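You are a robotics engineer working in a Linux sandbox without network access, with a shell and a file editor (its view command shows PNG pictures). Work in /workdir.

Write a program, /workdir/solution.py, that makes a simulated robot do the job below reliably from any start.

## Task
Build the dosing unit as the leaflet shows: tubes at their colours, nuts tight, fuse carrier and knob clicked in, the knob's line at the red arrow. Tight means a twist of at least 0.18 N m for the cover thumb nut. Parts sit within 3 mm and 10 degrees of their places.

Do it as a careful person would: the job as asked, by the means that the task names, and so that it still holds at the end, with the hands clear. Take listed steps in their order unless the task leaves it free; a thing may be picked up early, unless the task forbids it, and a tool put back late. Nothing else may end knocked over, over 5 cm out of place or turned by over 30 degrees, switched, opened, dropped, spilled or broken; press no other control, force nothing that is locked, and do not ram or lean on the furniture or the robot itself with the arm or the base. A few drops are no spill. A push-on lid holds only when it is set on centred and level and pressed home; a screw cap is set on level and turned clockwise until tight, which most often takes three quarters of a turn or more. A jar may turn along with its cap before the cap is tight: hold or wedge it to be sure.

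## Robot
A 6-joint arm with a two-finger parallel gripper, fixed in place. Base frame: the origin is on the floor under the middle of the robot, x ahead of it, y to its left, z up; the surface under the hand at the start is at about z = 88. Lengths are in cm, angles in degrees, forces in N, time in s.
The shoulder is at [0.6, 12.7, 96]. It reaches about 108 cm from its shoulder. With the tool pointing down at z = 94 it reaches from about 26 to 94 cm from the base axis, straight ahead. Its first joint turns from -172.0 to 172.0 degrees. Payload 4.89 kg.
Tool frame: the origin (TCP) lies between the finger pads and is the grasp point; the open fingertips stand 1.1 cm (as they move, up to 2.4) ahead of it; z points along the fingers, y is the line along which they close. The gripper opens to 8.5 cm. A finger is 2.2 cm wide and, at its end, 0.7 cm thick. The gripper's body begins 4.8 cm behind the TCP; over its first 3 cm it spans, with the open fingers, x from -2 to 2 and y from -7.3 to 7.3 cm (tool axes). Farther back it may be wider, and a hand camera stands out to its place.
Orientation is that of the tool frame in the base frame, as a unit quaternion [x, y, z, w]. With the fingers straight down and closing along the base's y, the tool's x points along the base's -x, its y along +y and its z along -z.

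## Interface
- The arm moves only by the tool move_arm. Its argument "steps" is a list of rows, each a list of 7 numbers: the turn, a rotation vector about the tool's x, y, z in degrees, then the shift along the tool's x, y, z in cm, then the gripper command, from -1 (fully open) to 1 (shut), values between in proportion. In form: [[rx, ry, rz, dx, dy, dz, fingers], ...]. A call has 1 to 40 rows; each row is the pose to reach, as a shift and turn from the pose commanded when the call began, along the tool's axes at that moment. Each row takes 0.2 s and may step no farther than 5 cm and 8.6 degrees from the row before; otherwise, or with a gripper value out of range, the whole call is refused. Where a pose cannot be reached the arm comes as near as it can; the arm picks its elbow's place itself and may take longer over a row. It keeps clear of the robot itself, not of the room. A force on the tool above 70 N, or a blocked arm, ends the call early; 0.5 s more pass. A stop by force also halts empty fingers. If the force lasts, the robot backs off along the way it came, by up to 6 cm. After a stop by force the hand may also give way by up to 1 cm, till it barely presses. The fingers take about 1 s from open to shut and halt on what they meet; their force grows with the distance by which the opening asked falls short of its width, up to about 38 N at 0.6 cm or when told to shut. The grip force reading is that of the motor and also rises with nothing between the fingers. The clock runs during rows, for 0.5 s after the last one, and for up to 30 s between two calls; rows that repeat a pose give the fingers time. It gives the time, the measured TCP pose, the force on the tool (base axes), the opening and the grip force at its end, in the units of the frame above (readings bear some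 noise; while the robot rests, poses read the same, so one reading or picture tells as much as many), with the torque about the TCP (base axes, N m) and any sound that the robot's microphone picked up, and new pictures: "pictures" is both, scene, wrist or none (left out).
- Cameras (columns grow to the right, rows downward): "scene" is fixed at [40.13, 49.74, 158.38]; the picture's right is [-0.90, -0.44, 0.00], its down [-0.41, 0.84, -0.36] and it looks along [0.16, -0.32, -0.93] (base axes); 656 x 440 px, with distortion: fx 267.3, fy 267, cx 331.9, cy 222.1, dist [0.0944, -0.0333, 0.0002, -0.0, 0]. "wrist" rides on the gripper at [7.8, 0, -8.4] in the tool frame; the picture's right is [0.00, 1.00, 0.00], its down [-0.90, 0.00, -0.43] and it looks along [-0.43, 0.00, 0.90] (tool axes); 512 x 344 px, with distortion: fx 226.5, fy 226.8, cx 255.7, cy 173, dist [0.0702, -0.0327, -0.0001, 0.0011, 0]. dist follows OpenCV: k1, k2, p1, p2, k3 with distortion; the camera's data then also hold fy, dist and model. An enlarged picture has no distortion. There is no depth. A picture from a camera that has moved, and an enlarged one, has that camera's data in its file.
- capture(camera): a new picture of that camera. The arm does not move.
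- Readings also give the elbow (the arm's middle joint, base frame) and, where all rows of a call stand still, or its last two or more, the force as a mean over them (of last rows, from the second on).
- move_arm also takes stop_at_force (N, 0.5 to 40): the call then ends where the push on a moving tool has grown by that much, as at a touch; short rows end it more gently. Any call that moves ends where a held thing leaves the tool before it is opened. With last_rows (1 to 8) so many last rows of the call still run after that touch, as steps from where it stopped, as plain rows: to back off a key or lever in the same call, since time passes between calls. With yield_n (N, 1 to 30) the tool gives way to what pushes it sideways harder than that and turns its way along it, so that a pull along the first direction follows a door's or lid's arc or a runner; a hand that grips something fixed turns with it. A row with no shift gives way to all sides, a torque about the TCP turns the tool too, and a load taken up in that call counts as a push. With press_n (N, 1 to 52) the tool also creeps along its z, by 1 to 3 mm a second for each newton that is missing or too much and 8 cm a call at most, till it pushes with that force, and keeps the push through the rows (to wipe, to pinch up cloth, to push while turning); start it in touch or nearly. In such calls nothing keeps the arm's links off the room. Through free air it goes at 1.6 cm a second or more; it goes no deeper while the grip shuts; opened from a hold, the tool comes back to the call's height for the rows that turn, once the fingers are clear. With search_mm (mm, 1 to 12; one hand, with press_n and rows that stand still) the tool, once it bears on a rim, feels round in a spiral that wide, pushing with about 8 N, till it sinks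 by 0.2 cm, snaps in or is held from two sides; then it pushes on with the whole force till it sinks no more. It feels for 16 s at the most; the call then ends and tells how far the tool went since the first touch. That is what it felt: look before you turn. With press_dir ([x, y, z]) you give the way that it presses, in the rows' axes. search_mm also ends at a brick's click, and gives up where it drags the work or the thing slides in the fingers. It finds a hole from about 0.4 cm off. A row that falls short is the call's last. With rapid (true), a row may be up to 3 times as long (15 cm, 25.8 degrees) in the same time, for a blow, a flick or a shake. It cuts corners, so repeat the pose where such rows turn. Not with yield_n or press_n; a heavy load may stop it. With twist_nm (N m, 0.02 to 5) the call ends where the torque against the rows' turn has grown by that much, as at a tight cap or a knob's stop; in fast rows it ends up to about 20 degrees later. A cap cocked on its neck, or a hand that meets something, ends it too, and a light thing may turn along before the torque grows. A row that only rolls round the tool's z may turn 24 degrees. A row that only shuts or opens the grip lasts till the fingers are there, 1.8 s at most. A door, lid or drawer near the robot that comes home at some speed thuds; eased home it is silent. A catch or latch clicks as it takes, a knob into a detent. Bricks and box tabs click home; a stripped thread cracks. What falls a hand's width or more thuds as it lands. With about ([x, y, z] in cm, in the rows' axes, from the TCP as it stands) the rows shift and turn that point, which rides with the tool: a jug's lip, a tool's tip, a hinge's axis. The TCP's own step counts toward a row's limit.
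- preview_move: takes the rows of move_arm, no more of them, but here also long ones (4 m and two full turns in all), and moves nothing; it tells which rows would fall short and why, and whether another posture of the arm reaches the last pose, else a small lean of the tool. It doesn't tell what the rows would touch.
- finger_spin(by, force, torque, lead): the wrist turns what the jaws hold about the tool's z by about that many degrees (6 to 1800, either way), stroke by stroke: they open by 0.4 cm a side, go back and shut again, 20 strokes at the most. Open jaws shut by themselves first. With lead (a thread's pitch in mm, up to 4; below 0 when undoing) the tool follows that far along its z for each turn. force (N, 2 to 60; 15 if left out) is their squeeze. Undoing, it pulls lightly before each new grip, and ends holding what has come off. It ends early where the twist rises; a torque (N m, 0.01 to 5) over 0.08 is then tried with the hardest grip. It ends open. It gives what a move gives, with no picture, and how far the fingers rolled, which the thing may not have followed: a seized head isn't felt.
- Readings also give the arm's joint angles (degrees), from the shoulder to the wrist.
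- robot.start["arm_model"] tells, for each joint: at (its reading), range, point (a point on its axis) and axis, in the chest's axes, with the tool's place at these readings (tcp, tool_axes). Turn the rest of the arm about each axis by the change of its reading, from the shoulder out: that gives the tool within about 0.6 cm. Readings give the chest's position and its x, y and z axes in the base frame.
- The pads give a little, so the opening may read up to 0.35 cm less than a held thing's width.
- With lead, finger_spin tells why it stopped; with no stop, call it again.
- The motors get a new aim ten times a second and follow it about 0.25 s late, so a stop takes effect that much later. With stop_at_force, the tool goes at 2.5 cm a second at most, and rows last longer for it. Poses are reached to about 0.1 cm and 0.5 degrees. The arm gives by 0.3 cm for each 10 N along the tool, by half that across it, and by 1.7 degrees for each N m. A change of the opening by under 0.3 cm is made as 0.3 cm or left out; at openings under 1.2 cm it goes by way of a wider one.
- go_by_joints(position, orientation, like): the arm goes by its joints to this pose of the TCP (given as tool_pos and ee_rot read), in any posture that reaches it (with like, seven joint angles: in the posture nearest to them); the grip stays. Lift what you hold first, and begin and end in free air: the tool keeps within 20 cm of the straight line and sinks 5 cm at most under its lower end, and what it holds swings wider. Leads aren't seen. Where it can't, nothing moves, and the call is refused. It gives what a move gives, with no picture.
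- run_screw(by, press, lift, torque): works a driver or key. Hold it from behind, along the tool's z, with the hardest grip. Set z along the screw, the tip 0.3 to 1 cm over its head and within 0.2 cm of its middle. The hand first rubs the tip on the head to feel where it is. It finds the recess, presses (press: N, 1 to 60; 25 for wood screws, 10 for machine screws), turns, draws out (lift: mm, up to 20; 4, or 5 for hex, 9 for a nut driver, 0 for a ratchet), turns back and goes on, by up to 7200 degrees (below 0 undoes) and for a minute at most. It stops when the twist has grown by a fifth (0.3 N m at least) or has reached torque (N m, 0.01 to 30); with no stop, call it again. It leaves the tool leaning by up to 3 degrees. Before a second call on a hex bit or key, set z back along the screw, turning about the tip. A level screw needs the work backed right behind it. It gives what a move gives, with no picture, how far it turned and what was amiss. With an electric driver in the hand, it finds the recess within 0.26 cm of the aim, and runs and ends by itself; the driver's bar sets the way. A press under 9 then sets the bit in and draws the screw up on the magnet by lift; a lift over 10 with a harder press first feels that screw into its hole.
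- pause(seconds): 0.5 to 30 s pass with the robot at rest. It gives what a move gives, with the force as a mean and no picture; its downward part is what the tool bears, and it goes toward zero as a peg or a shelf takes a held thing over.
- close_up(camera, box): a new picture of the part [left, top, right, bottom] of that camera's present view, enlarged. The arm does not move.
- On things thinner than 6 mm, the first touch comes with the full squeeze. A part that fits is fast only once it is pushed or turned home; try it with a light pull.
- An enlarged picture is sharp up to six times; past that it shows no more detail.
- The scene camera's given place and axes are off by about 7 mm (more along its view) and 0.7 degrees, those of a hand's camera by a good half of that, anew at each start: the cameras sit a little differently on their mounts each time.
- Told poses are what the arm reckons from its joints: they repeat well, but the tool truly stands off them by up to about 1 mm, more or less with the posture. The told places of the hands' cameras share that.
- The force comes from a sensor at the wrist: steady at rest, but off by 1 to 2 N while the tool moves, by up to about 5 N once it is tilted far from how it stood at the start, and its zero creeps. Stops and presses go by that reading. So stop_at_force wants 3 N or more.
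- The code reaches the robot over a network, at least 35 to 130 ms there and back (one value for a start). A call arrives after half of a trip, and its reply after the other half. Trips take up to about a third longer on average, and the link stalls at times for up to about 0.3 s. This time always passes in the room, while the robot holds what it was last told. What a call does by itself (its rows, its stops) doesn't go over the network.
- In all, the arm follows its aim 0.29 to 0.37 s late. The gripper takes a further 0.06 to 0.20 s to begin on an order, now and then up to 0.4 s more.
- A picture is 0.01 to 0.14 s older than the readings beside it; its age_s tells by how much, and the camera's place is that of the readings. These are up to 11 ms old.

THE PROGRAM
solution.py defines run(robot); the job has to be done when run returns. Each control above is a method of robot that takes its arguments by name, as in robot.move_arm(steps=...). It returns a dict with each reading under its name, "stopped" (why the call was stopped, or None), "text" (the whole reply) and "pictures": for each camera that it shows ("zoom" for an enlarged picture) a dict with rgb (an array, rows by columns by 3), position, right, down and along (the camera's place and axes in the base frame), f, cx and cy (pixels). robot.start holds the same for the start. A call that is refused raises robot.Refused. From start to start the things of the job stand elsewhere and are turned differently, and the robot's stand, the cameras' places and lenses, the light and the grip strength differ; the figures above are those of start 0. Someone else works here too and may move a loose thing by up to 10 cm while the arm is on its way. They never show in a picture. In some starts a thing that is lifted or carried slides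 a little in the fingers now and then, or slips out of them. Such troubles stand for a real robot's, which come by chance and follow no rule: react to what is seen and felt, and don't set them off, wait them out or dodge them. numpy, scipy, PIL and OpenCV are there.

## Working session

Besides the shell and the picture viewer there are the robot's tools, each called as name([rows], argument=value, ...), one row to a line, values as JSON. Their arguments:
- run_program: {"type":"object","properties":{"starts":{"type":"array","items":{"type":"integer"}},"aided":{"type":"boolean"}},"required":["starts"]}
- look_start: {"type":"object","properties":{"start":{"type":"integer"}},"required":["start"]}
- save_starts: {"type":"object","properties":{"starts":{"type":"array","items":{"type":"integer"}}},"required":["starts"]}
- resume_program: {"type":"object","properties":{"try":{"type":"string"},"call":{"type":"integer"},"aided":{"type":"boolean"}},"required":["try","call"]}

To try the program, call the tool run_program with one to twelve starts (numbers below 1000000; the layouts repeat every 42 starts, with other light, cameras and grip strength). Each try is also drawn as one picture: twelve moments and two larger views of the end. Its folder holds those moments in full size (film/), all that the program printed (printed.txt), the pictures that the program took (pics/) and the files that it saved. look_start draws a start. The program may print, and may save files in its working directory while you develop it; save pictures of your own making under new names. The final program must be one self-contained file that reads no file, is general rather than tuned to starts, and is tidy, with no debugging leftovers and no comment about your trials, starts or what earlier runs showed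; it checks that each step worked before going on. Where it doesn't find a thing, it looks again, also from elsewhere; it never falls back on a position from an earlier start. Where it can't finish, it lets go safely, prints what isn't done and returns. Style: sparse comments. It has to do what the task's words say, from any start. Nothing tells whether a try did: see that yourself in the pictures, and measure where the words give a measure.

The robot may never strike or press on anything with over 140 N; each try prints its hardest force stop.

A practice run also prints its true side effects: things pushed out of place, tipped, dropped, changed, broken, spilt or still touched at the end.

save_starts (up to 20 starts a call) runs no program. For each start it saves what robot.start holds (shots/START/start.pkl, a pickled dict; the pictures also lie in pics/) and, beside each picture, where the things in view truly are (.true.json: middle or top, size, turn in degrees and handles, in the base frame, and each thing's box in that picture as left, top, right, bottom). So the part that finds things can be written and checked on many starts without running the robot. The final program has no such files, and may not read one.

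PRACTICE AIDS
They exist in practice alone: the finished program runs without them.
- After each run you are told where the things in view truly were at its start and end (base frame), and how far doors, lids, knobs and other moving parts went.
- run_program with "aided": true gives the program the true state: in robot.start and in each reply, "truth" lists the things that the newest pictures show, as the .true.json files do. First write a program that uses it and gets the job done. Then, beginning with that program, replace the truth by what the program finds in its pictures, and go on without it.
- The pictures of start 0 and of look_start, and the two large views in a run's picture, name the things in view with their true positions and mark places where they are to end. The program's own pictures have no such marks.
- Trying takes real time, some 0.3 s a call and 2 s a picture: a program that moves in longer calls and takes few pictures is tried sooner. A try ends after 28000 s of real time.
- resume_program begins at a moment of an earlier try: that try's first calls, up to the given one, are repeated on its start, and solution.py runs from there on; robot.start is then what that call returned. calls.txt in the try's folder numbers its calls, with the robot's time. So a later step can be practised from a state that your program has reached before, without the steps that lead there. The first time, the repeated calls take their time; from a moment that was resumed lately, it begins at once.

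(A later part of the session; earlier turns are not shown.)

View /workdir/tmp/a.png

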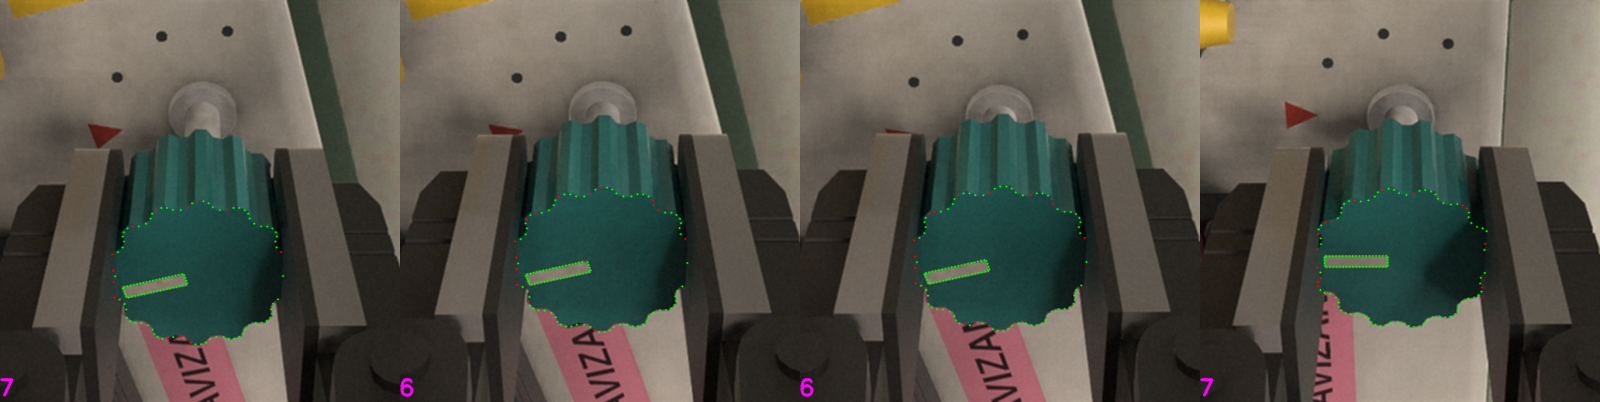

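```bash
cd /workdir && ls && wc -l src/*.py && grep -n "KNOB" src/b_models.py && grep -n "crests_show" src/*.py
```

```text
__pycache__
build.py
dev.py
ed.py
ev.py
exlib.py
hooks.py
load.py
log.txt
lowlog.py
mont.py
nutlog.py
pics
pr.sh
runs
seg.sh
shots
showlog.py
solution.py
src
start0
tmp
  264 src/a_geom.py
  159 src/b_models.py
  245 src/c_vision.py
  110 src/d_arm.py
  177 src/e_bench.py
  261 src/f_plan.py
  467 src/g_job.py
 1683 total
6:FUSE_AT, KNOB_AT = (-9.4, 5.9), (-9.4, -5.9)
20:    Cylinder(1.05, (0, 1.15), FUSE_AT, bore=0.687), Cylinder(0.3, (0.2, 1.37), KNOB_AT),
35:KNOB = [Knurl(1.25, 1.138, 14, (0.1, 1.8), phase=-3), Mark(rectangle(0.624, 0, 0.431, 0.097), 1.8), Ring(0.32, 0.1),
78:        self.tooth_turns = [turn('z', 360 * k / 14) for k in range(1, 14) if solids is KNOB]
119:KNOB_HOLDS = round_holds(0.5, 1.8, 2.4, AROUND)
124:    Kind('knob', 1, KNOB, TEAL, KNOB_HOLDS, FINELY),
src/a_geom.py:206:    def __init__(self, r, root, teeth, z, bore=0.0, phase=0.0, crests_show=False):
src/a_geom.py:211:        self.crests = self.corners[(radii == r) & crests_show]
```

```bash
cd /workdir && cat src/g_job.py
```

```text
# ---------------------------------------------------------------- the job

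SURFACE, LIKELY, ATTEMPTS = 88.0, 0.55, 18
NUT_OPENING, PITCH, TIGHT = 3.4, 0.1, 0.23
STATIONS = [(7, -14), (7, 12), (7, 36), (-12, 32), (-28, 30), (-28, 0), (-28, -30), (-12, -32), (7, -38)]
VIEWPOINTS = [((-3, 5, 11), -70, 25), ((-2, 0, 10), 0, -15), ((-3, -5, 11), 70, 25), ((-1, 0, 11), 0, 20)]

# From how far above and in front a part comes down, how proud it may then stand, and the turns at which it fits.
Fitting = collections.namedtuple('Fitting', 'rise front proud turns')
FITTINGS = {'rotor': Fitting(3.8, 0, 0.3, (0, 180)), 'roller': Fitting(2.4, 0, 0.35, AROUND),
            'tube': Fitting(2.8, 0.1, 0.3, [0]), 'cover': Fitting(2.2, 0, 0.3, [0]),
            'nut': Fitting(1.9, 0, 0.8, range(0, 360, 20)), 'knob': Fitting(2.0, 0, 0.8, [0]),
            'fuse': Fitting(1.9, 0, 0.95, AROUND)}


class Mishap(Exception):
    """An attempt went wrong, and another may work."""


class Stuck(Exception):
    """A step can't be done."""


class Job:
    def __init__(self, robot):
        self.arm, self.finder = Arm(robot), None
        self.loose, self.fitted, self.sighted = [], [], []
        self.failed, self.vacant, self.dragged = [], [], []
        self.held = None
        self.last_seen = np.zeros(3)

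    # ------------------------------------------------------------ looking

    def find_unit(self):
        """Returns the unit's rough pose and a view of all of it."""
        arm, height = self.arm, SURFACE - TABLE
        for aside in (0, -35, 35, 0):
            score, guess = max((spot_unit(view, height) for view in (arm.overview(), arm.look())), key=lambda f: f[0])
            if score > 0.5:
                arm.move(guess @ down((-7, 0, 15), 0), rest=1)
                view = arm.look()
                guess = spot_unit(view, height)[1]
                guesses = [guess @ turn('z', yaw) @ shift(z=z) for yaw, z in grid(span(3, 1), span(1, 0.5))]
                for _, guess in scan(UNIT, guesses, view, 1.5, 0.25)[:1]:
                    guess = fit(UNIT, guess, view, [1, 1, 1, 0.5, 0.5, 2], 0.6)
                if view.support(UNIT, guess) > 0.35:
                    return guess, view
            arm.move(down((55, aside, SURFACE + 35), 0), rest=1)
        raise Stuck('the unit is not in sight')

    def study_unit(self):
        """Takes the unit's frame for all later poses, and returns the labels' colours and the arrow's heading."""
        arm, (guess, view) = self.arm, self.find_unit()
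        white = np.median(view.colours(apply(guess, BARE_CASE)), (0, 1))
        labels = [view.colours(apply(guess @ shift(y=y), LABEL_FACE)) / white for y in PUMPS]
        guess, views = shift(*guess[:3, 3]) @ turn('z', heading(guess[:, 0])), []
        for viewpoint in VIEWPOINTS:
            arm.move(guess @ down(*viewpoint), rest=2)
            views += [arm.look(apply(guess, (-4, y, 0)), 7) for y in (-6, 6)]
        self.finder, (arm.origin, arm.mount) = Finder(white), fit_mount(guess, views)
        knob, dial = np.array([*KNOB_AT, 0]), arc(0, 0, 0, 1.85, 0.03)[:, :3]
        redness = self.look(knob, 3).colours(knob + dial)[0] / white @ [1, -1, 0]
        return label_colours(labels), heading(dial[redness > 0.5 * redness.max()].sum(0))

    def look(self, point, radius):
        near = [part.model for part in self.fitted if norm(part.at - point) < 9]
        return self.arm.look(point, radius, [(UNIT, np.eye(4)), *near])

    def known(self, kind):
        """The loose parts of this kind, or else the likeliest of the doubtful ones."""
        parts = sorted((part for part in self.loose if part.kind is kind), key=lambda part: -part.support)
        return [part for part in parts if part.sure] or parts[:1]

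    def missing(self, kind):
        return sum(part.kind is kind and part.sure for part in self.loose + self.fitted) < kind.count

    def inspect(self, kind, lead, astray=False, guesses=()):
        """Takes a close look at a lead and notes the part, if it is there."""
        view = self.look(lead, 9.5 if kind.solids is TUBE and astray else kind.zoom)
        if astray and not kind.flat:
            view.blockers.append(([BOARD], shift(z=-0.15)))
        part = self.finder.examine(kind, view, lead, astray)
        if astray and part.support < 0.87:
            relief = self.relief(*(other for other in self.loose if other.kind is kind and other.covers(lead)))
            other = self.finder.examine_anyhow(kind, view, lead, relief, guesses)
            part = other if other.support > part.support + (0.02 if kind.flat else 0.08) else part
        part.support -= 0.04 * sum(norm(place - part.at) < 1.5 for place in self.vacant)
        fitted = any(other.kind is kind and norm(other.at - part.at) < 1.55 for other in self.fitted)
        if fitted or part.support < LIKELY:
            return None
        part.astray, part.seen_along = astray, unit(part.at - view.eye)
        if not part.sure:
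            part.support += 0.25 * any(map(part.bears_out, self.sighted))
        self.sighted.append(part)
        same = [other for other in self.loose if other.kind is kind and part.covers(other.at)]
        part = max([part] + same, key=lambda other: other.support)
        self.loose = [other for other in self.loose if other not in same] + [part]
        return part

    def glance(self, astray=None):
        """Notes the missing parts that show from here. The kind `astray` is sought in any place and pose."""
        view, relief = self.arm.look(blockers=[(UNIT, np.eye(4))]), self.relief(*self.loose)
        for kind in filter(self.missing, KINDS.values()):
            alike = [part for part in self.loose + self.fitted if part.kind is kind and part.sure]
            for pixel in self.finder.leads(kind, view, alike, kind is astray):
                lead = relief.behind(view, pixel, kind.middle[2])
                if kind.grey and any(part.sure and part.covers(lead) and (part.kind is kind or not part.kind.flat)
                                     for part in self.loose + alike):
                    continue
                on_bench = -33 < lead[0] < (22.5 if lead[1] > -5 else 30) and abs(lead[1]) < 58
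                if self.missing(kind) and on_bench and view.sees(lead[None])[0] and (kind is astray or lead[2] < -1):
                    self.inspect(kind, lead, kind is astray)

    def confirm(self, part):
        """Looks at a doubtful part again: from close by, from another side, and as nearly along its axis as can be."""
        relief = self.relief()
        poses = np.array([down(part.at + (0, 0, z), yaw, lean) for z, yaw, lean in grid((7, 10), AROUND, (0, 20))])
        along = unit(part.at - apply_each(poses, np.array([LENS]))[:, 0])
        useless = relief.obscured(poses, part.at + (0, 0, 1)) | (along @ part.seen_along > 0.85)
        costs = relief.cost(poses, OPEN) + 5 * (useless - np.abs(along @ part.pose[:3, 2]))
        self.loose.remove(part)
        if np.isfinite(costs).any():
            self.travel(poses[costs.argmin()], OPEN)
            if self.inspect(part.kind, part.at, True, [part.pose]):
                return
        self.vacant.append(part.at)

    def settle_doubts(self, enough, kind):
        for _ in range(2):
            doubtful = [part for part in self.loose if part.kind is kind and not part.sure]
            for part in sorted(doubtful, key=lambda part: -part.support):
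                if part in self.loose and not enough():
                    with contextlib.suppress(Mishap):
                        self.confirm(part)

    def survey(self, enough, astray=None):
        """Looks from over the place last seen and then from all over the bench, until it has seen enough."""
        for yaw in (0, 90, -90) if astray else (0,):
            pose = down((*np.minimum(self.last_seen[:2], (15, 45)), 12), yaw)
            stations = [pose] + [down((*at, 12), yaw) @ shift(x=-LENS[0]) for at in STATIONS]
            stations += [down((0, y, 12), yaw) for y in (-10, 10) if astray]
            while stations and not enough():
                near = self.last_seen if astray else pose[:3, 3]
                pose = stations.pop(np.argmin([norm(station[:3, 3] - near) for station in stations]))
                while posture(pose, self.arm.shoulder)[0] < 1.5:
                    pose = shift(*unit(self.arm.shoulder - pose[:3, 3])[:2] / 2) @ pose
                with contextlib.suppress(Mishap):
                    self.travel(pose, OPEN)
                self.glance(astray)
            self.settle_doubts(enough, astray)

    def unit_error(self, view, place):
        """How far the unit seems to stand off in this view, about this place."""
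        return fit(UNIT, np.eye(4), view, [0.1, 0.1, 0.01, 0.01, 0.01, 0.03], 0.15, place)

    def follow_unit(self):
        """Takes the unit's frame anew if the unit has been pushed."""
        self.travel(down((-7, 0, 15), 0), OPEN)
        view = self.arm.look(blockers=[part.model for part in self.fitted])
        for _, pose in scan(UNIT, [turn('z', yaw) for yaw in span(6, 1)], view, 3)[:1]:
            pose = fit(UNIT, pose, view, [0.5, 0.5, 0.01, 0.01, 0.01, 1])
            gain = view.support(UNIT, pose) - view.support(UNIT, np.eye(4))
            if gain > 0.15 and not within(pose, np.eye(4), 0.15, 0.5):
                self.arm.origin = self.arm.origin @ pose
                self.loose = [Part(part.kind, inv(pose) @ part.pose, part.support) for part in self.loose]

    # ------------------------------------------------------------ handling

    def relief(self, *without):
        parts = [part for part in self.loose + self.fitted if part.sure and part not in without]
        return Relief(parts, self.arm, self.failed)

    def move(self, *goals, **options):
        """A move that notices the loss of the part in the hand."""
        free = self.arm.move(*goals, **options)
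        if self.held and (self.arm.width < 0.12 or 'left the tool' in self.arm.reply['text']):
            self.held, self.last_seen = None, self.arm.pose[:3, 3]
            raise Mishap('it left the fingers')
        return free

    def travel(self, goal, width=None):
        """Goes up and across, then feels its way down."""
        load = fingers(self.arm.width)
        load = np.vstack([load, apply(self.held.pose, self.held.kind.sparse) if self.held else fingers(width)])
        path = self.relief().route(self.arm.pose, goal, load)
        free = self.move(*path, width=width, rest=1)
        if free and not within(path[-1], goal, 0.01, 0.1):
            free = self.move(goal, rest=1, stop_at_force=10)
        if not free:
            self.failed.append(goal)
            raise Mishap('the arm was stopped on its way')

    def choose(self, parts, seats):
        on_unit = [part for part in parts if part.at[2] > -1]
        return plan_move([(self.relief(part), part) for part in on_unit or parts], seats, self.arm.pose)

    def drag(self, part):
        """Draws a part that can't be gripped towards the open, with the shut fingertips on its top."""
        plan = plan_drag(self.relief(part), self.relief(), part, self.dragged) if part.sure else None
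        self.loose.remove(part)
        self.last_seen = part.at
        if plan is None:
            self.vacant.append(part.at)
            return
        pose, way = plan
        self.dragged.append(part.at + way)
        self.travel(shift(z=STANDOFF) @ pose, 0)
        self.arm.move(shift(z=-0.6) @ pose, step=0.2, stop_at_force=3)
        pressing = dict(press_n=5, press_dir=(-pose[2, :3]).tolist())
        self.arm.move(rest=4, **pressing)
        self.arm.move(shift(*way) @ self.arm.pose, step=0.2, stop_at_force=15, **pressing)

    def approach(self, kind, seats):
        """Goes over a part of this kind and returns a plan made from a fresh look at it."""
        parts = self.known(kind)
        if not parts:
            raise Stuck(f'no {kind.name} is in sight')
        for looks in range(5):
            plan = self.choose(parts, seats)
            if plan is NO_PLAN:
                self.drag(max(parts, key=lambda part: part.at[2]))
                raise Mishap('there was no room to take it')
            above = backed(plan.part.pose @ plan.grip, STANDOFF)
            if looks and within(self.arm.pose, above, 1.2, 22):
                return plan
            widest = min(plan.width + (5 if kind.flat else 3), OPEN)
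            self.travel(above, self.relief().opening(above, plan.opening, widest))
            if looks == 4:
                return plan
            self.loose.remove(plan.part)
            self.last_seen = plan.part.at
            parts = [self.inspect(kind, plan.part.at, plan.part.astray, [plan.part.pose])]
            if parts == [None]:
                self.vacant.append(plan.part.at)
                raise Mishap('it is no longer there')

    def grasp(self, plan):
        arm, pose = self.arm, plan.part.pose @ plan.grip
        self.failed.append(pose)
        arm.move(backed(pose, STANDOFF), width=plan.opening, rest=3, stop_at_force=10)
        if not arm.move(pose, stop_at_force=8) and not within(arm.pose, pose, 0.3, 5):
            raise Mishap('the fingers met something')
        arm.move(width=0, rest=2)
        self.loose.remove(plan.part)
        if abs(arm.width - plan.width) > min(0.35, 0.6 * plan.width):
            raise Mishap('the fingers did not close on it')
        self.failed.pop()
        part = plan.part
        self.held = Part(part.kind, inv(arm.pose) @ part.pose)
        covers = [other for other in self.fitted if other.kind.name == 'cover' and other.at[2] > part.at[2]]
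        if part.astray and not part.kind.flat and any(cover.covers(part.at, part.kind.radius + 1) for cover in covers):
            load = np.vstack([apply(part.pose, part.kind.sparse), apply(pose, fingers(plan.width))])
            self.move(shift(*self.relief().sidestep(load) + (0, 0, 0.2)) @ pose, stop_at_force=6)
        if not self.move(shift(z=STANDOFF) @ arm.pose, step=1.5):
            raise Mishap('it did not come up')

    def release(self):
        arm, self.held = self.arm, None
        arm.move(width=min(arm.width + RELEASE_GAP, OPEN), rest=2)
        arm.move(backed(arm.pose, np.clip(12 - arm.pose[2, 3], 0, STANDOFF)), step=1.5)

    def measure_hold(self):
        """Sees how the part now lies between the pads, and returns the view."""
        arm, kind = self.arm, self.held.kind
        pads, expected = arm.pose @ shift(z=fingertip(arm.width) - 0.6), arm.pose @ self.held.pose
        view = self.look(apply(expected, (0, 0, 0.5)), kind.zoom)
        turned = [expected @ turn('z', a) for a in (span(8, 4) if kind.name in ('nut', 'knob') else [0])]
        swung = [pads @ turn('y', a) @ inv(pads) @ pose for a in span(36, 3 if kind.flat else 6) for pose in turned]
        guesses = distinct(scan(kind.solids, turned, view, 0.18, 0.06, pads[:3, :2].T), 1) or [expected]
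        guesses += distinct(scan(kind.solids, swung, view, 1.2, 0.12, pads[:3, ::2].T), 1)
        poses = [fit(kind.solids, guess, view, [0.15, 0.03, 0.15, 0.5, 3, 3], frame=pads) for guess in guesses]
        if abs((inv(arm.pose) @ poses[0])[2, 3] - self.held.pose[2, 3]) < 0.12 and not kind.flat:
            poses[0] = fit(kind.solids, guesses[0], view, [0.15, 0.03, 0.003, 0.5, 3, 3], frame=pads)
        poses += [pose @ tooth for pose in poses for tooth in kind.tooth_turns]
        supports = [view.support(kind.solids, pose) for pose in poses]
        best = np.argmax([supports[0] + (0.16 if kind.plain else 0.08), *supports[1:]])
        self.held = Part(kind, inv(arm.pose) @ poses[best], supports[best])
        view.blockers.append((kind.solids, poses[best]))
        return view

    def hover(self, goal):
        """Brings the part to a goal in free air and returns a view from there."""
        for _ in range(3):
            self.travel(goal @ inv(self.held.pose))
            view = self.measure_hold()
            if within(self.arm.pose @ self.held.pose, goal, 0.3, 4):
                break
        return view

    def lower(self, goal, rise, force, front=0.0):
        """Lowers the part until it bears, and tells how far above the goal that is."""
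        pose = goal @ inv(self.held.pose)
        self.move(shift(-front, 0, rise) @ pose)
        way = [(-front, 0, 0.55 * rise), (0, 0, 0.35 * rise), (0, 0, -0.2 - 0.035 * force)]
        self.move(*(shift(*at) @ pose for at in way), step=0.3, stop_at_force=force)
        return self.arm.pose[2, 3] - pose[2, 3]

    def set_down(self, goal):
        """Puts the part down; a flat one that is stood aslant tips upright, and has to be found again."""
        part = Part(self.held.kind, goal)
        self.hover(shift(z=1.5) @ goal)
        self.lower(goal, 1.5, 4)
        self.release()
        part.astray, self.last_seen = True, part.at
        if not (part.kind.flat and 20 < tilt(goal) < 90):
            self.loose.append(part)

    def recover(self):
        """Frees the hand after a mishap; a part that it still holds is put on a free spot."""
        with contextlib.suppress(Mishap):
            if self.held:
                relief, part = self.relief(), Part(self.held.kind, self.arm.pose @ self.held.pose)
                goals = np.array([goal for rest in resting_ways(part) for goal in set_downs(relief, part, rest)])
                costs = relief.cost(shift(z=1) @ goals.reshape(-1, 4, 4) @ inv(self.held.pose), self.arm.width)
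                if np.isfinite(costs).any():
                    return self.set_down(goals[costs.argmin()])
        if self.held:
            self.arm.move(shift(z=TABLE - self.arm.pose[2, 3]) @ self.arm.pose, step=0.5, stop_at_force=4)
        self.release()

    # ------------------------------------------------------------ assembling

    def insert(self, seat, fitting):
        """Lowers the part on to its seat, and returns the seat as it was seen from close by."""
        for force in (6, 8, 10, 12):
            seen = self.unit_error(self.hover(shift(z=fitting.rise) @ seat), seat) @ seat
            if self.held.support < 0.4:
                raise Mishap('it lies badly in the fingers')
            if self.lower(seen, fitting.rise, force, fitting.front) < fitting.proud:
                return seen
            self.move(shift(z=fitting.rise) @ seat @ inv(self.held.pose), step=1)
        self.failed.append(seat @ inv(self.held.pose))
        raise Mishap('it did not go on')

    def tighten(self, seat):
        """Runs the nut down in long strokes until it resists and proves tight."""
        arm, self.held = self.arm, None
        for _ in range(20):
            arm.move(width=NUT_OPENING)
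            arm.move(down(apply(seat, (0, 0, fingertip(2.5) + 0.5)), arm.yaw))
            arm.spin(-ROLL_LIMIT - arm.roll, NUT_OPENING)
            free = arm.spin(2 * ROLL_LIMIT, 0, lead=PITCH, twist_nm=0.08)
            if arm.width < 2:
                raise Mishap('it came off the stud')
            if not free and self.nip_up():
                return self.release()
        raise Stuck('a nut did not come tight')

    def nip_up(self):
        """Turns the nut on in small steps while it resists, and tells whether the twist has twice read tight."""
        arm = self.arm
        arm.spin(min(-arm.roll, 0), NUT_OPENING)
        zero, twists = np.mean([arm.twist() for _ in range(4)]), [0]
        while len(twists) < (30 if max(twists) > 0.08 else 10):
            arm.spin(3, 0, step=2)
            twists.append(arm.reply['wrist_torque'][2] - zero)
            if 'crack' in arm.heard:
                raise Stuck('a thread is stripped')
            if sorted(twists)[-2] > TIGHT:
                return True
        return False

    def click(self, kind, seat):
        """Presses the part home, first as it is held and then with the shut fingertips."""
        arm = self.arm
        if 'snap' not in arm.heard:
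            self.move(shift(z=-0.7) @ seat @ inv(self.held.pose), step=0.15, stop_at_force=18)
        self.release()
        for force in (30, 40):
            if 'snap' not in arm.heard:
                pose = down(apply(seat, (0, 0, kind.height + fingertip(0))), arm.yaw)
                arm.move(shift(z=2.5) @ pose, width=0, rest=3)
                arm.move(shift(z=-1.5) @ pose, step=0.2, stop_at_force=force)
                if force == 40 and 'snap' not in arm.heard:
                    arm.move(rest=12, press_n=52)
                arm.move(shift(z=3) @ pose)
        if 'snap' not in arm.heard:
            raise Mishap('it did not click')

    def seated(self, kind, seat):
        """Looks at a part that was let go of on its seat, and notes it as fitted."""
        self.arm.move(width=OPEN)
        view = self.look(apply(seat, (0, 0, 1)), kind.zoom)
        turns = kind.looks if kind.name in ('nut', 'knob') else [0]
        spread = [0.1, 0.1, 0.2, 2, 2, 5] if kind.flat else [0.03, 0.03, 0.3, 1, 1, 5]
        guesses = distinct(scan(kind.solids, [seat @ turn('z', a) for a in turns], view, 1.8, 0.15, np.eye(3)[2:]), 1)
        poses = [fit(kind.solids, guess, view, spread) for guess in [seat] + guesses]
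        pose = max(poses, key=lambda pose: view.support(kind.solids, pose))
        if view.support(kind.solids, pose) < 0.45:
            raise Mishap('it is not on its seat')
        view.blockers.append((kind.solids, pose))
        off = to_vector(inv(self.unit_error(view, seat) @ seat) @ pose)
        twisted = abs(off[5]) > 9 and kind.name not in ('nut', 'roller', 'fuse')
        if twisted or norm(off[:3]) > 0.3 or norm(off[3:5]) > 6:
            raise Mishap('it sits askew')
        self.fitted.append(Part(kind, seat @ turn('z', off[5])))
        return self.fitted[-1].pose

    def attempt(self, kind, seat):
        """Returns the pose of the fitted part, or None if it was only put where it is easier to take."""
        fitting = FITTINGS[kind.name.split()[-1]]
        plan = self.approach(kind, [seat @ turn('z', a) for a in fitting.turns])
        self.grasp(plan)
        if not within(plan.goal, seat, 1, 360):
            return self.set_down(plan.goal)
        self.arm.heard, self.last_seen = '', seat[:3, 3]
        seen = self.insert(plan.goal, fitting)
        if kind.name in ('knob', 'fuse'):
            self.click(kind, seen)
        elif kind.name == 'nut':
            self.tighten(seen)
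        else:
            self.release()
        return self.seated(kind, plan.goal)

    def install(self, name, seat):
        kind, self.failed = KINDS[name], []
        for astray in (None, kind):
            self.survey(lambda: any(part.sure for part in self.known(kind)), astray)
        for _ in range(ATTEMPTS):
            try:
                pose = self.attempt(kind, seat)
                if pose is not None:
                    return pose
            except Mishap as mishap:
                print(f'{name}: {mishap}')
                self.recover()
                with contextlib.suppress(Mishap):
                    self.follow_unit()
            self.survey(lambda: not self.missing(kind), kind)
        raise Stuck(f'the {name} did not go on')

    def build(self):
        colours, arrow = self.study_unit()
        self.survey(lambda: not any(map(self.missing, KINDS.values())))
        rotors = [self.install('rotor', shift(0, y, 0.06)) for y in PUMPS]
        for rotor, x in itertools.product(rotors, (PIN, -PIN)):
            self.install('roller', shift(*apply(rotor, (x, 0, 0.35))))
        for colour, y in zip(colours, PUMPS):
            self.install(colour + ' tube', shift(0, y, 0.8))
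        for y in PUMPS:
            self.install('cover', shift(0, y, 2.6))
        for y in PUMPS:
            self.install('nut', shift(STUD, y, 2.9))
        self.install('knob', shift(*KNOB_AT, 0.2) @ turn('z', arrow))
        self.install('fuse', shift(*FUSE_AT))

    def leave(self):
        """Lets go of anything held and lifts the open hand clear."""
        if self.finder:
            self.recover()
            with contextlib.suppress(Mishap):
                self.travel(down((-18, 0, 14), 0), OPEN)

    def undone(self):
        left = {name: kind.count - sum(part.kind is kind for part in self.fitted) for name, kind in KINDS.items()}
        return ', '.join(f'{count} x {name}' for name, count in left.items() if count)


def run(robot):
    job = Job(robot)
    try:
        job.build()
        print('The dosing unit is built.')
    except (Stuck, robot.Refused) as reason:
        print(f'Not finished: {reason}. Not fitted: {job.undone()}.')
    job.leave()
```

```bash
cd /workdir && cat src/b_models.py && sed -n 150,264p src/a_geom.py
```

```text
# ---------------------------------------------------------------- the unit, its parts and the hand
# The unit's frame lies on its top at the middle shaft, with x towards the studs.

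PUMPS = (11.8, 0.0, -11.8)
STUD, PIN, LABEL = 4.56, 1.8, -7.6
FUSE_AT, KNOB_AT = (-9.4, 5.9), (-9.4, -5.9)
MAT, TABLE = -4.8, -6.0


def pump(y):
    return [Mark(rectangle(LABEL, y, 0.8, 3.3), 0.024), Cylinder(0.89, (0, 0.06), (0, y)),
            Wall(y, (3.7, 4.2), -4.42, (0, 2.6)), Wall(y, (2.78, 3.7), -4.42, (0, 0.8)),
            Box((-6.24, -4.42), (y - 4.19, y + 4.19), (0, 0.8)), Box((-6.24, -5.98), (y - 4.19, y + 4.19), (0.8, 1.16)),
            Box((-0.4, 0.4), (y - 0.25, y + 0.25), (0.06, 1.96)), Cylinder(0.2, (2.1, 3.1), (0, y)),
            Cylinder(0.63, (0, 2.6), (STUD, y)), Cylinder(0.3, (2.6, 3.92), (STUD, y))]


CASE = Box((-11.38, 5.78), (-17.6, 17.6), (MAT, 0), drawn=False)
UNIT = [solid for y in PUMPS for solid in pump(y)] + [
    Cylinder(1.05, (0, 1.15), FUSE_AT, bore=0.687), Cylinder(0.3, (0.2, 1.37), KNOB_AT),
    Mark([(-7.93, -5.9), (-7.33, -6.19), (-7.33, -5.61)], 0.024), CASE]
BARE_CASE = grid([-10.3, -9.3], [-15, -12, -9, -2, 0, 2, 9, 12, 15], [0])
LABEL_FACE = grid(LABEL + span(0.6, 0.3), span(3, 0.2), [0])

ROTOR = [Cylinder(0.83, (0, 2.0)), Mark(rectangle(0, 0, 0.434, 0.284), 2.0)] + [
    solid for s in (-1, 1) for solid in (Box((0.5 * s, 2.4 * s), (-0.6, 0.6), (0, 0.35), 0.06),
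                                         Cylinder(0.25, (0.35, 1.78), (PIN * s, 0)))]
ROLLER = [Cylinder(0.9, (0.03, 1.67), bore=0.284)]
TUBE = [Hose(3.19, 0.44, -4.45, 0.44), Box((-5.84, -4.45), (-3.99, 3.99), (0, 1.65), 0.07)] + [
    Box((-7, -5.84), (2.8 * s, 3.6 * s), (0.05, 0.85), drawn=False) for s in (-1, 1)]
COVER = [Box((-3.995, 5.405), (-4.2, 4.2), (0, 0.3)), Box((-2.89, -1.71), (-1.5, 1.5), (0.2, 1.7), 0.15),
         Mark(rectangle(-2.3, 0, 0.42, 1.38), 0),
         *(Ring(r, z, (x, 0)) for r, x in ((0.257, 0), (0.364, STUD)) for z in (0, 0.3))]
NUT = [Knurl(1.323, 1.205, 18, (0.35, 1.4), bore=0.33), Cylinder(0.68, (0, 0.35)), Ring(0.35, 0)]
KNOB = [Knurl(1.25, 1.138, 14, (0.1, 1.8), phase=-3), Mark(rectangle(0.624, 0, 0.431, 0.097), 1.8), Ring(0.32, 0.1),
        Cylinder(0.15, (0, 0.1), drawn=False)]
FUSE = [Cylinder(0.645, (0, 1.2)), Cylinder(0.845, (1.2, 2.45))]

# What stands about the unit, as ranges of x and y and a top, for the hand to keep clear of.
BOARD = Box((-11.95, 19.05), (-40, 40), (TABLE, MAT))
SCALE = [((20.4, 37), (-29.3, -8.8), -5.5), ((19.6, 22), (-25.3, -23), -2), ((21, 37), (-27, -11), -0.5),
         ((22.5, 37), (-26, -12), 5)]
PRINTER = [((17.3, 36), (-58, -40.5), -5.3), ((9.4, 19), (-53.5, -45), -2.6), ((16.5, 19), (-57, -52), 1.5),
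           ((18.4, 35), (-55.5, -42.7), 4.3), ((24, 28), (-52, -46), 6.6)]
LEAFLET = [((x, x + 0.5), (-5, 39), TABLE + 2.2 * (x - 20.8)) for x in np.arange(21.1, 38, 0.5)]
STORES = [((32, 38), (-38.5, -32.5), 0), ((-4, 33), (-80, -61), 4), ((22.5, 45), (43.5, 55), 4),
          ((26, 45), (55, 80), 15), ((1, 26), (54.5, 80), 3), ((-15, 1), (55, 80), -3), ((38, 45), (-80, 80), 40)]
EQUIPMENT = [Box(x, y, (TABLE, top)) for x, y, top in SCALE + PRINTER + LEAFLET + STORES]
SHELF = Box((10.2, 99), (-99, 99), (45.5, 99))


class Hold:
    """Where the pads can bear on a part of this width: along the z of any of `frames`, over `length`."""

    def __init__(self, start, top, width, yaws, tips=(0,), frame=np.eye(4)):
        middle = frame @ shift(*start[:2], (start[2] + top) / 2)
        self.frames = np.array([middle @ turn('z', yaw) @ turn('x', tip) for yaw in yaws for tip in tips])
        self.length, self.width = top - start[2], width


class Kind:
    """A sort of part.

    It is fitted with the first of its `holds`; the others serve to get it out of an awkward place. `looks` are the
    turns at which it looks different, and `side` those when it lies on its side.
    """

    def __init__(self, name, count, solids, colour, holds, looks, side=()):
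        self.name, self.count, self.solids, self.colour = name, count, solids, colour
        self.holds, self.looks, self.side = holds, looks, side
        self.dense, self.sparse = cloud(solids, 0.14), cloud(solids, 0.5)
        self.height, self.size = self.dense[:, 2].max() + 0.03, norm(self.dense[:, :2]).max() + 0.02
        self.middle = np.array([0.7, 0, 0.3]) if solids is COVER else holds[0].frames[0, :3, 3]
        self.flat, self.grey, self.zoom = self.size > 4, colour[2][1] < 0.3, min(self.size + 1.8, 7.5)
        self.plain, self.radius = self.grey and not self.flat, norm(self.sparse - self.middle).max()
        centre = shift(*(solids[0].lo + solids[0].hi) / 2) @ turn('z', solids[0].phase)
        flips = [np.eye(4), *(centre @ turn(axis, 180) @ inv(centre) for axis in 'xyz')]
        self.tooth_turns = [turn('z', 360 * k / 14) for k in range(1, 14) if solids is KNOB]
        self.twins = flips + [flip @ tooth for flip in flips[:2] for tooth in self.tooth_turns]
        self.upright, self.inverted = self.resting(np.eye(4)), self.resting(turn('x', 180))
        self.lying = self.resting(turn('y', -90) @ turn('z', 90))

    def resting(self, turned):
        """The pose at this turn that has the part's middle over the origin and its lowest point level with it."""
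        pose = turned @ shift(*-self.middle)
        return shift(z=0.03 - apply(pose, self.dense)[:, 2].min()) @ pose


def end_hold(height):
    return Hold((0, 0, height / 2 - 0.4), height / 2 + 0.4, height, (0, 90, 180, 270), (90, -90))


def round_holds(low, height, width, yaws):
    return [Hold((0, 0, low), height, width, yaws), end_hold(height)]


# Colours are a hue with its tolerance, then ranges of saturation and of brightness against the unit's case.
TUBE_COLOURS = {'blue': (219, 14, (0.45, 1), (0.2, 2)), 'pink': (339, 12, (0.2, 0.6), (0.3, 2)),
                'yellow': (48, 10, (0.55, 1), (0.3, 2))}
RED = (1, 10, (0.55, 1), (0.1, 2))
ORANGE = (23, 9, (0.55, 1), (0.1, 2))
TEAL = (184, 14, (0.45, 1), (0.1, 2))
CLEAR = (190, 55, (0.035, 0.21), (0.3, 2))
BLACK = (0, 180, (0, 0.2), (0, 0.45))
STEEL = (0, 180, (0, 0.14), (0.35, 2))

AROUND, FINELY = range(0, 360, 15), np.arange(84) * 360 / 84
TUBE_HOLDS = [Hold((-5.145, 0, 0.75), 1.65, 1.4, (-90, 90)), Hold((-5.145, 0, 0.1), 1.2, 7.98, (0, 180)),
              *(Hold((-2.4, y, 0.3), 0.6, 0.85, (0, 180)) for y in (-3.19, 3.19))]
ROTOR_HOLDS = [Hold((0, 0, 0.7), 2, 1.6, (0, 180)), Hold((0, 0, 0.7), 1.8, 4.1, (-90, 90)),
               Hold((0, 0, 0), 0.35, 4.8, (-90, 90)), end_hold(2),
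               *(Hold((x, 0, 0.8), 1.8, 0.5, (0, 180)) for x in (-2.2, 2.2)),
               *(Hold((x, 0, -0.4), 0.6, 0.35, (0, 180), frame=shift(z=0.175) @ turn('x', side))
                 for x, side in grid((-2.35, 2.35), (-90, 90)))]
COVER_HOLDS = [Hold((-2.3, 0, 0.7), 1.7, 1.2, (-90, 90)), Hold((-2.3, 0, 0.7), 1.7, 3, (0, 180)),
               Hold((-2.6, 0, 0), 0.3, 8.4, (0, 180))]
ROLLER_HOLDS = round_holds(0.8, 1.67, 1.78, AROUND)
NUT_HOLDS = round_holds(0.4, 1.4, 2.5, range(0, 360, 20))
KNOB_HOLDS = round_holds(0.5, 1.8, 2.4, AROUND)
FUSE_HOLDS = round_holds(1.5, 2.45, 1.7, AROUND) + [Hold((0, 0, 0), 0.7, 1.3, AROUND)]
KINDS = {kind.name: kind for kind in (
    *(Kind(name + ' tube', 1, TUBE, colour, TUBE_HOLDS, FINELY) for name, colour in TUBE_COLOURS.items()),
    Kind('rotor', 3, ROTOR, ORANGE, ROTOR_HOLDS, range(0, 180, 9)),
    Kind('knob', 1, KNOB, TEAL, KNOB_HOLDS, FINELY),
    Kind('fuse', 1, FUSE, RED, FUSE_HOLDS, [0], range(0, 360, 12)),
    Kind('cover', 3, COVER, CLEAR, COVER_HOLDS, FINELY),
    Kind('nut', 3, NUT, BLACK, NUT_HOLDS, range(-8, 9, 4)),
    Kind('roller', 6, ROLLER, STEEL, ROLLER_HOLDS, [0], range(-84, 90, 12)))}


def fingertip(width):
    """How far the fingertips stand ahead of the TCP at this opening."""
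    return np.sqrt(5.749 ** 2 - (width / 2 - 0.56) ** 2) - 3.33


def hand(width):
    h, t = width / 2, fingertip(width)
    sides = [(Box((-1.14, 1.14), (s * (h - 0.03), s * (h + 0.8)), (t - 3.8, t + 0.02)),
              Box((-0.75, 0.75), (s * h, s * (h + 1.7)), (t - 5, t - 0.35)),
              Box((-1.5, 1.5), (s * (h + 0.1), s * (h + 2.3)), (t - 7, t - 3.8)),
              Box((-2, 2), (s * h * 0.6, s * 7.3), (-9, t - 5.6))) for s in (-1, 1)]
    return [*sides[0], *sides[1], Box((-3.8, 3.8), (-3.8, 3.8), (-14, -7.2))]


@functools.lru_cache
def fingers(width):
    """Points of the pads, with their rounded corners, and of the linkage behind them."""
    h, t = width / 2, fingertip(width)
    pad = [Box((-x, x), (h, h + y), (t - 3, t - z)) for x, y, z in ((1.14, 0.68, 0.1), (0.7, 1.3, 0.55))]
    linkage = [(h + 1.4, t - 3), (h + 2.6, t - 4.4), (h + 3.2, t - 4.8), (6.3 + h / 6, -6.5 - h / 2)]
    profile = np.vstack([np.linspace(a, b, n) for a, b, n in zip(linkage, linkage[1:], (4, 2, 9))])
    half = np.vstack([cloud(pad, 0.6), grid(span(0.9, 0.45), [h, h + 0.3, h + 0.6], [t])]
                     + [np.c_[x * np.where(profile[:, 1] > t - 4, 0.75, 1.45), profile] for x in span(1, 0.5)])
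    return np.vstack([half, half * (1, -1, 1)])


LENS = (7.7, 0, -8.5)
BODY = cloud([Cylinder(4.2, (-22, -7.5)), Box((-1.5, 1.5), (-2, 2), (-7, -1.8)),
              Box((4, 9.2), (-1.6, 1.6), (-12, -7)), Box((-6.3, -4), (-2, 2), (-14, -9))], 1.8)
            if np.sum(outward * (eye - a) > 0) == 1:
                normal = unit(np.cross(b - a, eye - a))
                normal *= np.sign(normal @ outward)
            out.append(segment(a + self.fillet * normal, b + self.fillet * normal, step))
        return np.vstack(out)


class Cylinder(Box):
    def __init__(self, r, z, at=(0, 0), bore=0.0, drawn=True):
        super().__init__((at[0] - r, at[0] + r), (at[1] - r, at[1] + r), z, drawn=drawn)
        self.at, self.r, self.bore = np.array(at, float), r, bore

    def holds(self, points):
        d = norm(points[..., :2] - self.at)
        return (d < self.r - 0.02) & (d > self.bore + 0.02)

    def edges(self, eye, step):
        low, high = self.lo[2], self.hi[2]
        out = [arc(*self.at, z, self.r, step) for z in (low, high)]
        out.append(flanks(segment((*self.at, low), (*self.at, high), step), self.r, eye))
        if self.bore:
            out += [arc(*self.at, z, self.bore, step / 2) for z in (low, high)]
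        return np.vstack(out)


class Wall(Box):
    """A U-shaped wall, open towards -x."""

    def __init__(self, y, radii, front, z):
        super().__init__((front, radii[1]), (y - radii[1], y + radii[1]), z)
        self.y, self.radii = y, radii

    def holds(self, points):
        d = np.hypot(np.maximum(points[..., 0], 0), points[..., 1] - self.y)
        return (d > self.radii[0] + 0.01) & (d < self.radii[1] - 0.01)

    def edges(self, eye, step):
        return np.vstack([bend(self.y, z, r, self.lo[0], step) for r in self.radii for z in (self.lo[2], self.hi[2])])


class Mark:
    """A flat outline."""
    drawn = True

    def __init__(self, corners, z):
        self.corners, self.z = np.array(corners, float), z

    def edges(self, eye, step):
        return loop(self.corners, self.z, step / 2)


def rectangle(x, y, dx, dy):
    return [(x - dx, y - dy), (x + dx, y - dy), (x + dx, y + dy), (x - dx, y + dy)]


class Knurl(Cylinder):
    def __init__(self, r, root, teeth, z, bore=0.0, phase=0.0, crests_show=False):
        super().__init__(r, z, bore=bore)
        a = np.radians(phase + (np.arange(teeth)[:, None] + [-0.37, -0.143, 0.143, 0.37]).ravel() * 360 / teeth)
        radii = np.tile([root, r, r, root], teeth)
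        self.phase, self.corners = phase, radii[:, None] * np.c_[np.cos(a), np.sin(a)]
        self.crests = self.corners[(radii == r) & crests_show]

    def edges(self, eye, step):
        low, high = self.lo[2], self.hi[2]
        steepness, coarse = (eye[2] - (low + high) / 2) / norm(eye), step > 0.15
        if coarse and abs(steepness) < 0.25:
            return super().edges(eye, step)
        near, far = (high, low) if steepness > 0 else (low, high)
        out = [loop(self.corners, near, step), flanks(segment((0, 0, low), (0, 0, high), step), self.r, eye)]
        if not coarse and abs(steepness) < 0.5:
            out += [loop(self.corners, far, step), *(segment((*at, low), (*at, high), 4 * step) for at in self.crests)]
        return np.vstack(out + [arc(0, 0, near, self.bore, step / 3)] * bool(self.bore))


class Hose(Wall):
    def __init__(self, radius, r, front, z):
        super().__init__(0, (radius - r, radius + r), front, (z - r, z + r))
        self.radius, self.r, self.z = radius, r, z

    def holds(self, points):
        d = np.hypot(np.maximum(points[..., 0], 0), points[..., 1]) - self.radius
        return np.hypot(d, points[..., 2] - self.z) < self.r - 0.03

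    def edges(self, eye, step):
        return flanks(bend(0, self.z, self.radius, self.lo[0], step), self.r, eye)


class Ring(Mark):
    def __init__(self, r, z, at=(0, 0)):
        self.r, self.z, self.at = r, z, at

    def edges(self, eye, step):
        return arc(*self.at, self.z, self.r, step / 2)


def bodies(solids):
    return [solid for solid in solids if isinstance(solid, Box)]


def cloud(solids, step):
    return np.vstack([solid.cloud(step) for solid in bodies(solids)])


def hidden(solids, points, eye):
    """Which points these solids hide from the eye."""
    solids, ray, out = bodies(solids), eye - points + 1e-9, np.zeros(len(points), bool)
    a, b = (np.array([[s.lo + 0.01 for s in solids], [s.hi - 0.01 for s in solids]])[:, :, None] - points) / ray
    near, far = np.maximum(np.minimum(a, b).max(2), 0), np.minimum(np.maximum(a, b).min(2), 1)
    crossed = (far - near) * norm(ray) > [[1.8 * s.fillet] for s in solids]
    for k in np.flatnonzero(crossed.any(1)):
        hit = crossed[k]
        t = np.linspace(near[k, hit], far[k, hit], 16)[..., None]
        out[hit] |= solids[k].holds(points[hit] + t * ray[hit]).any(0)
    return out
```

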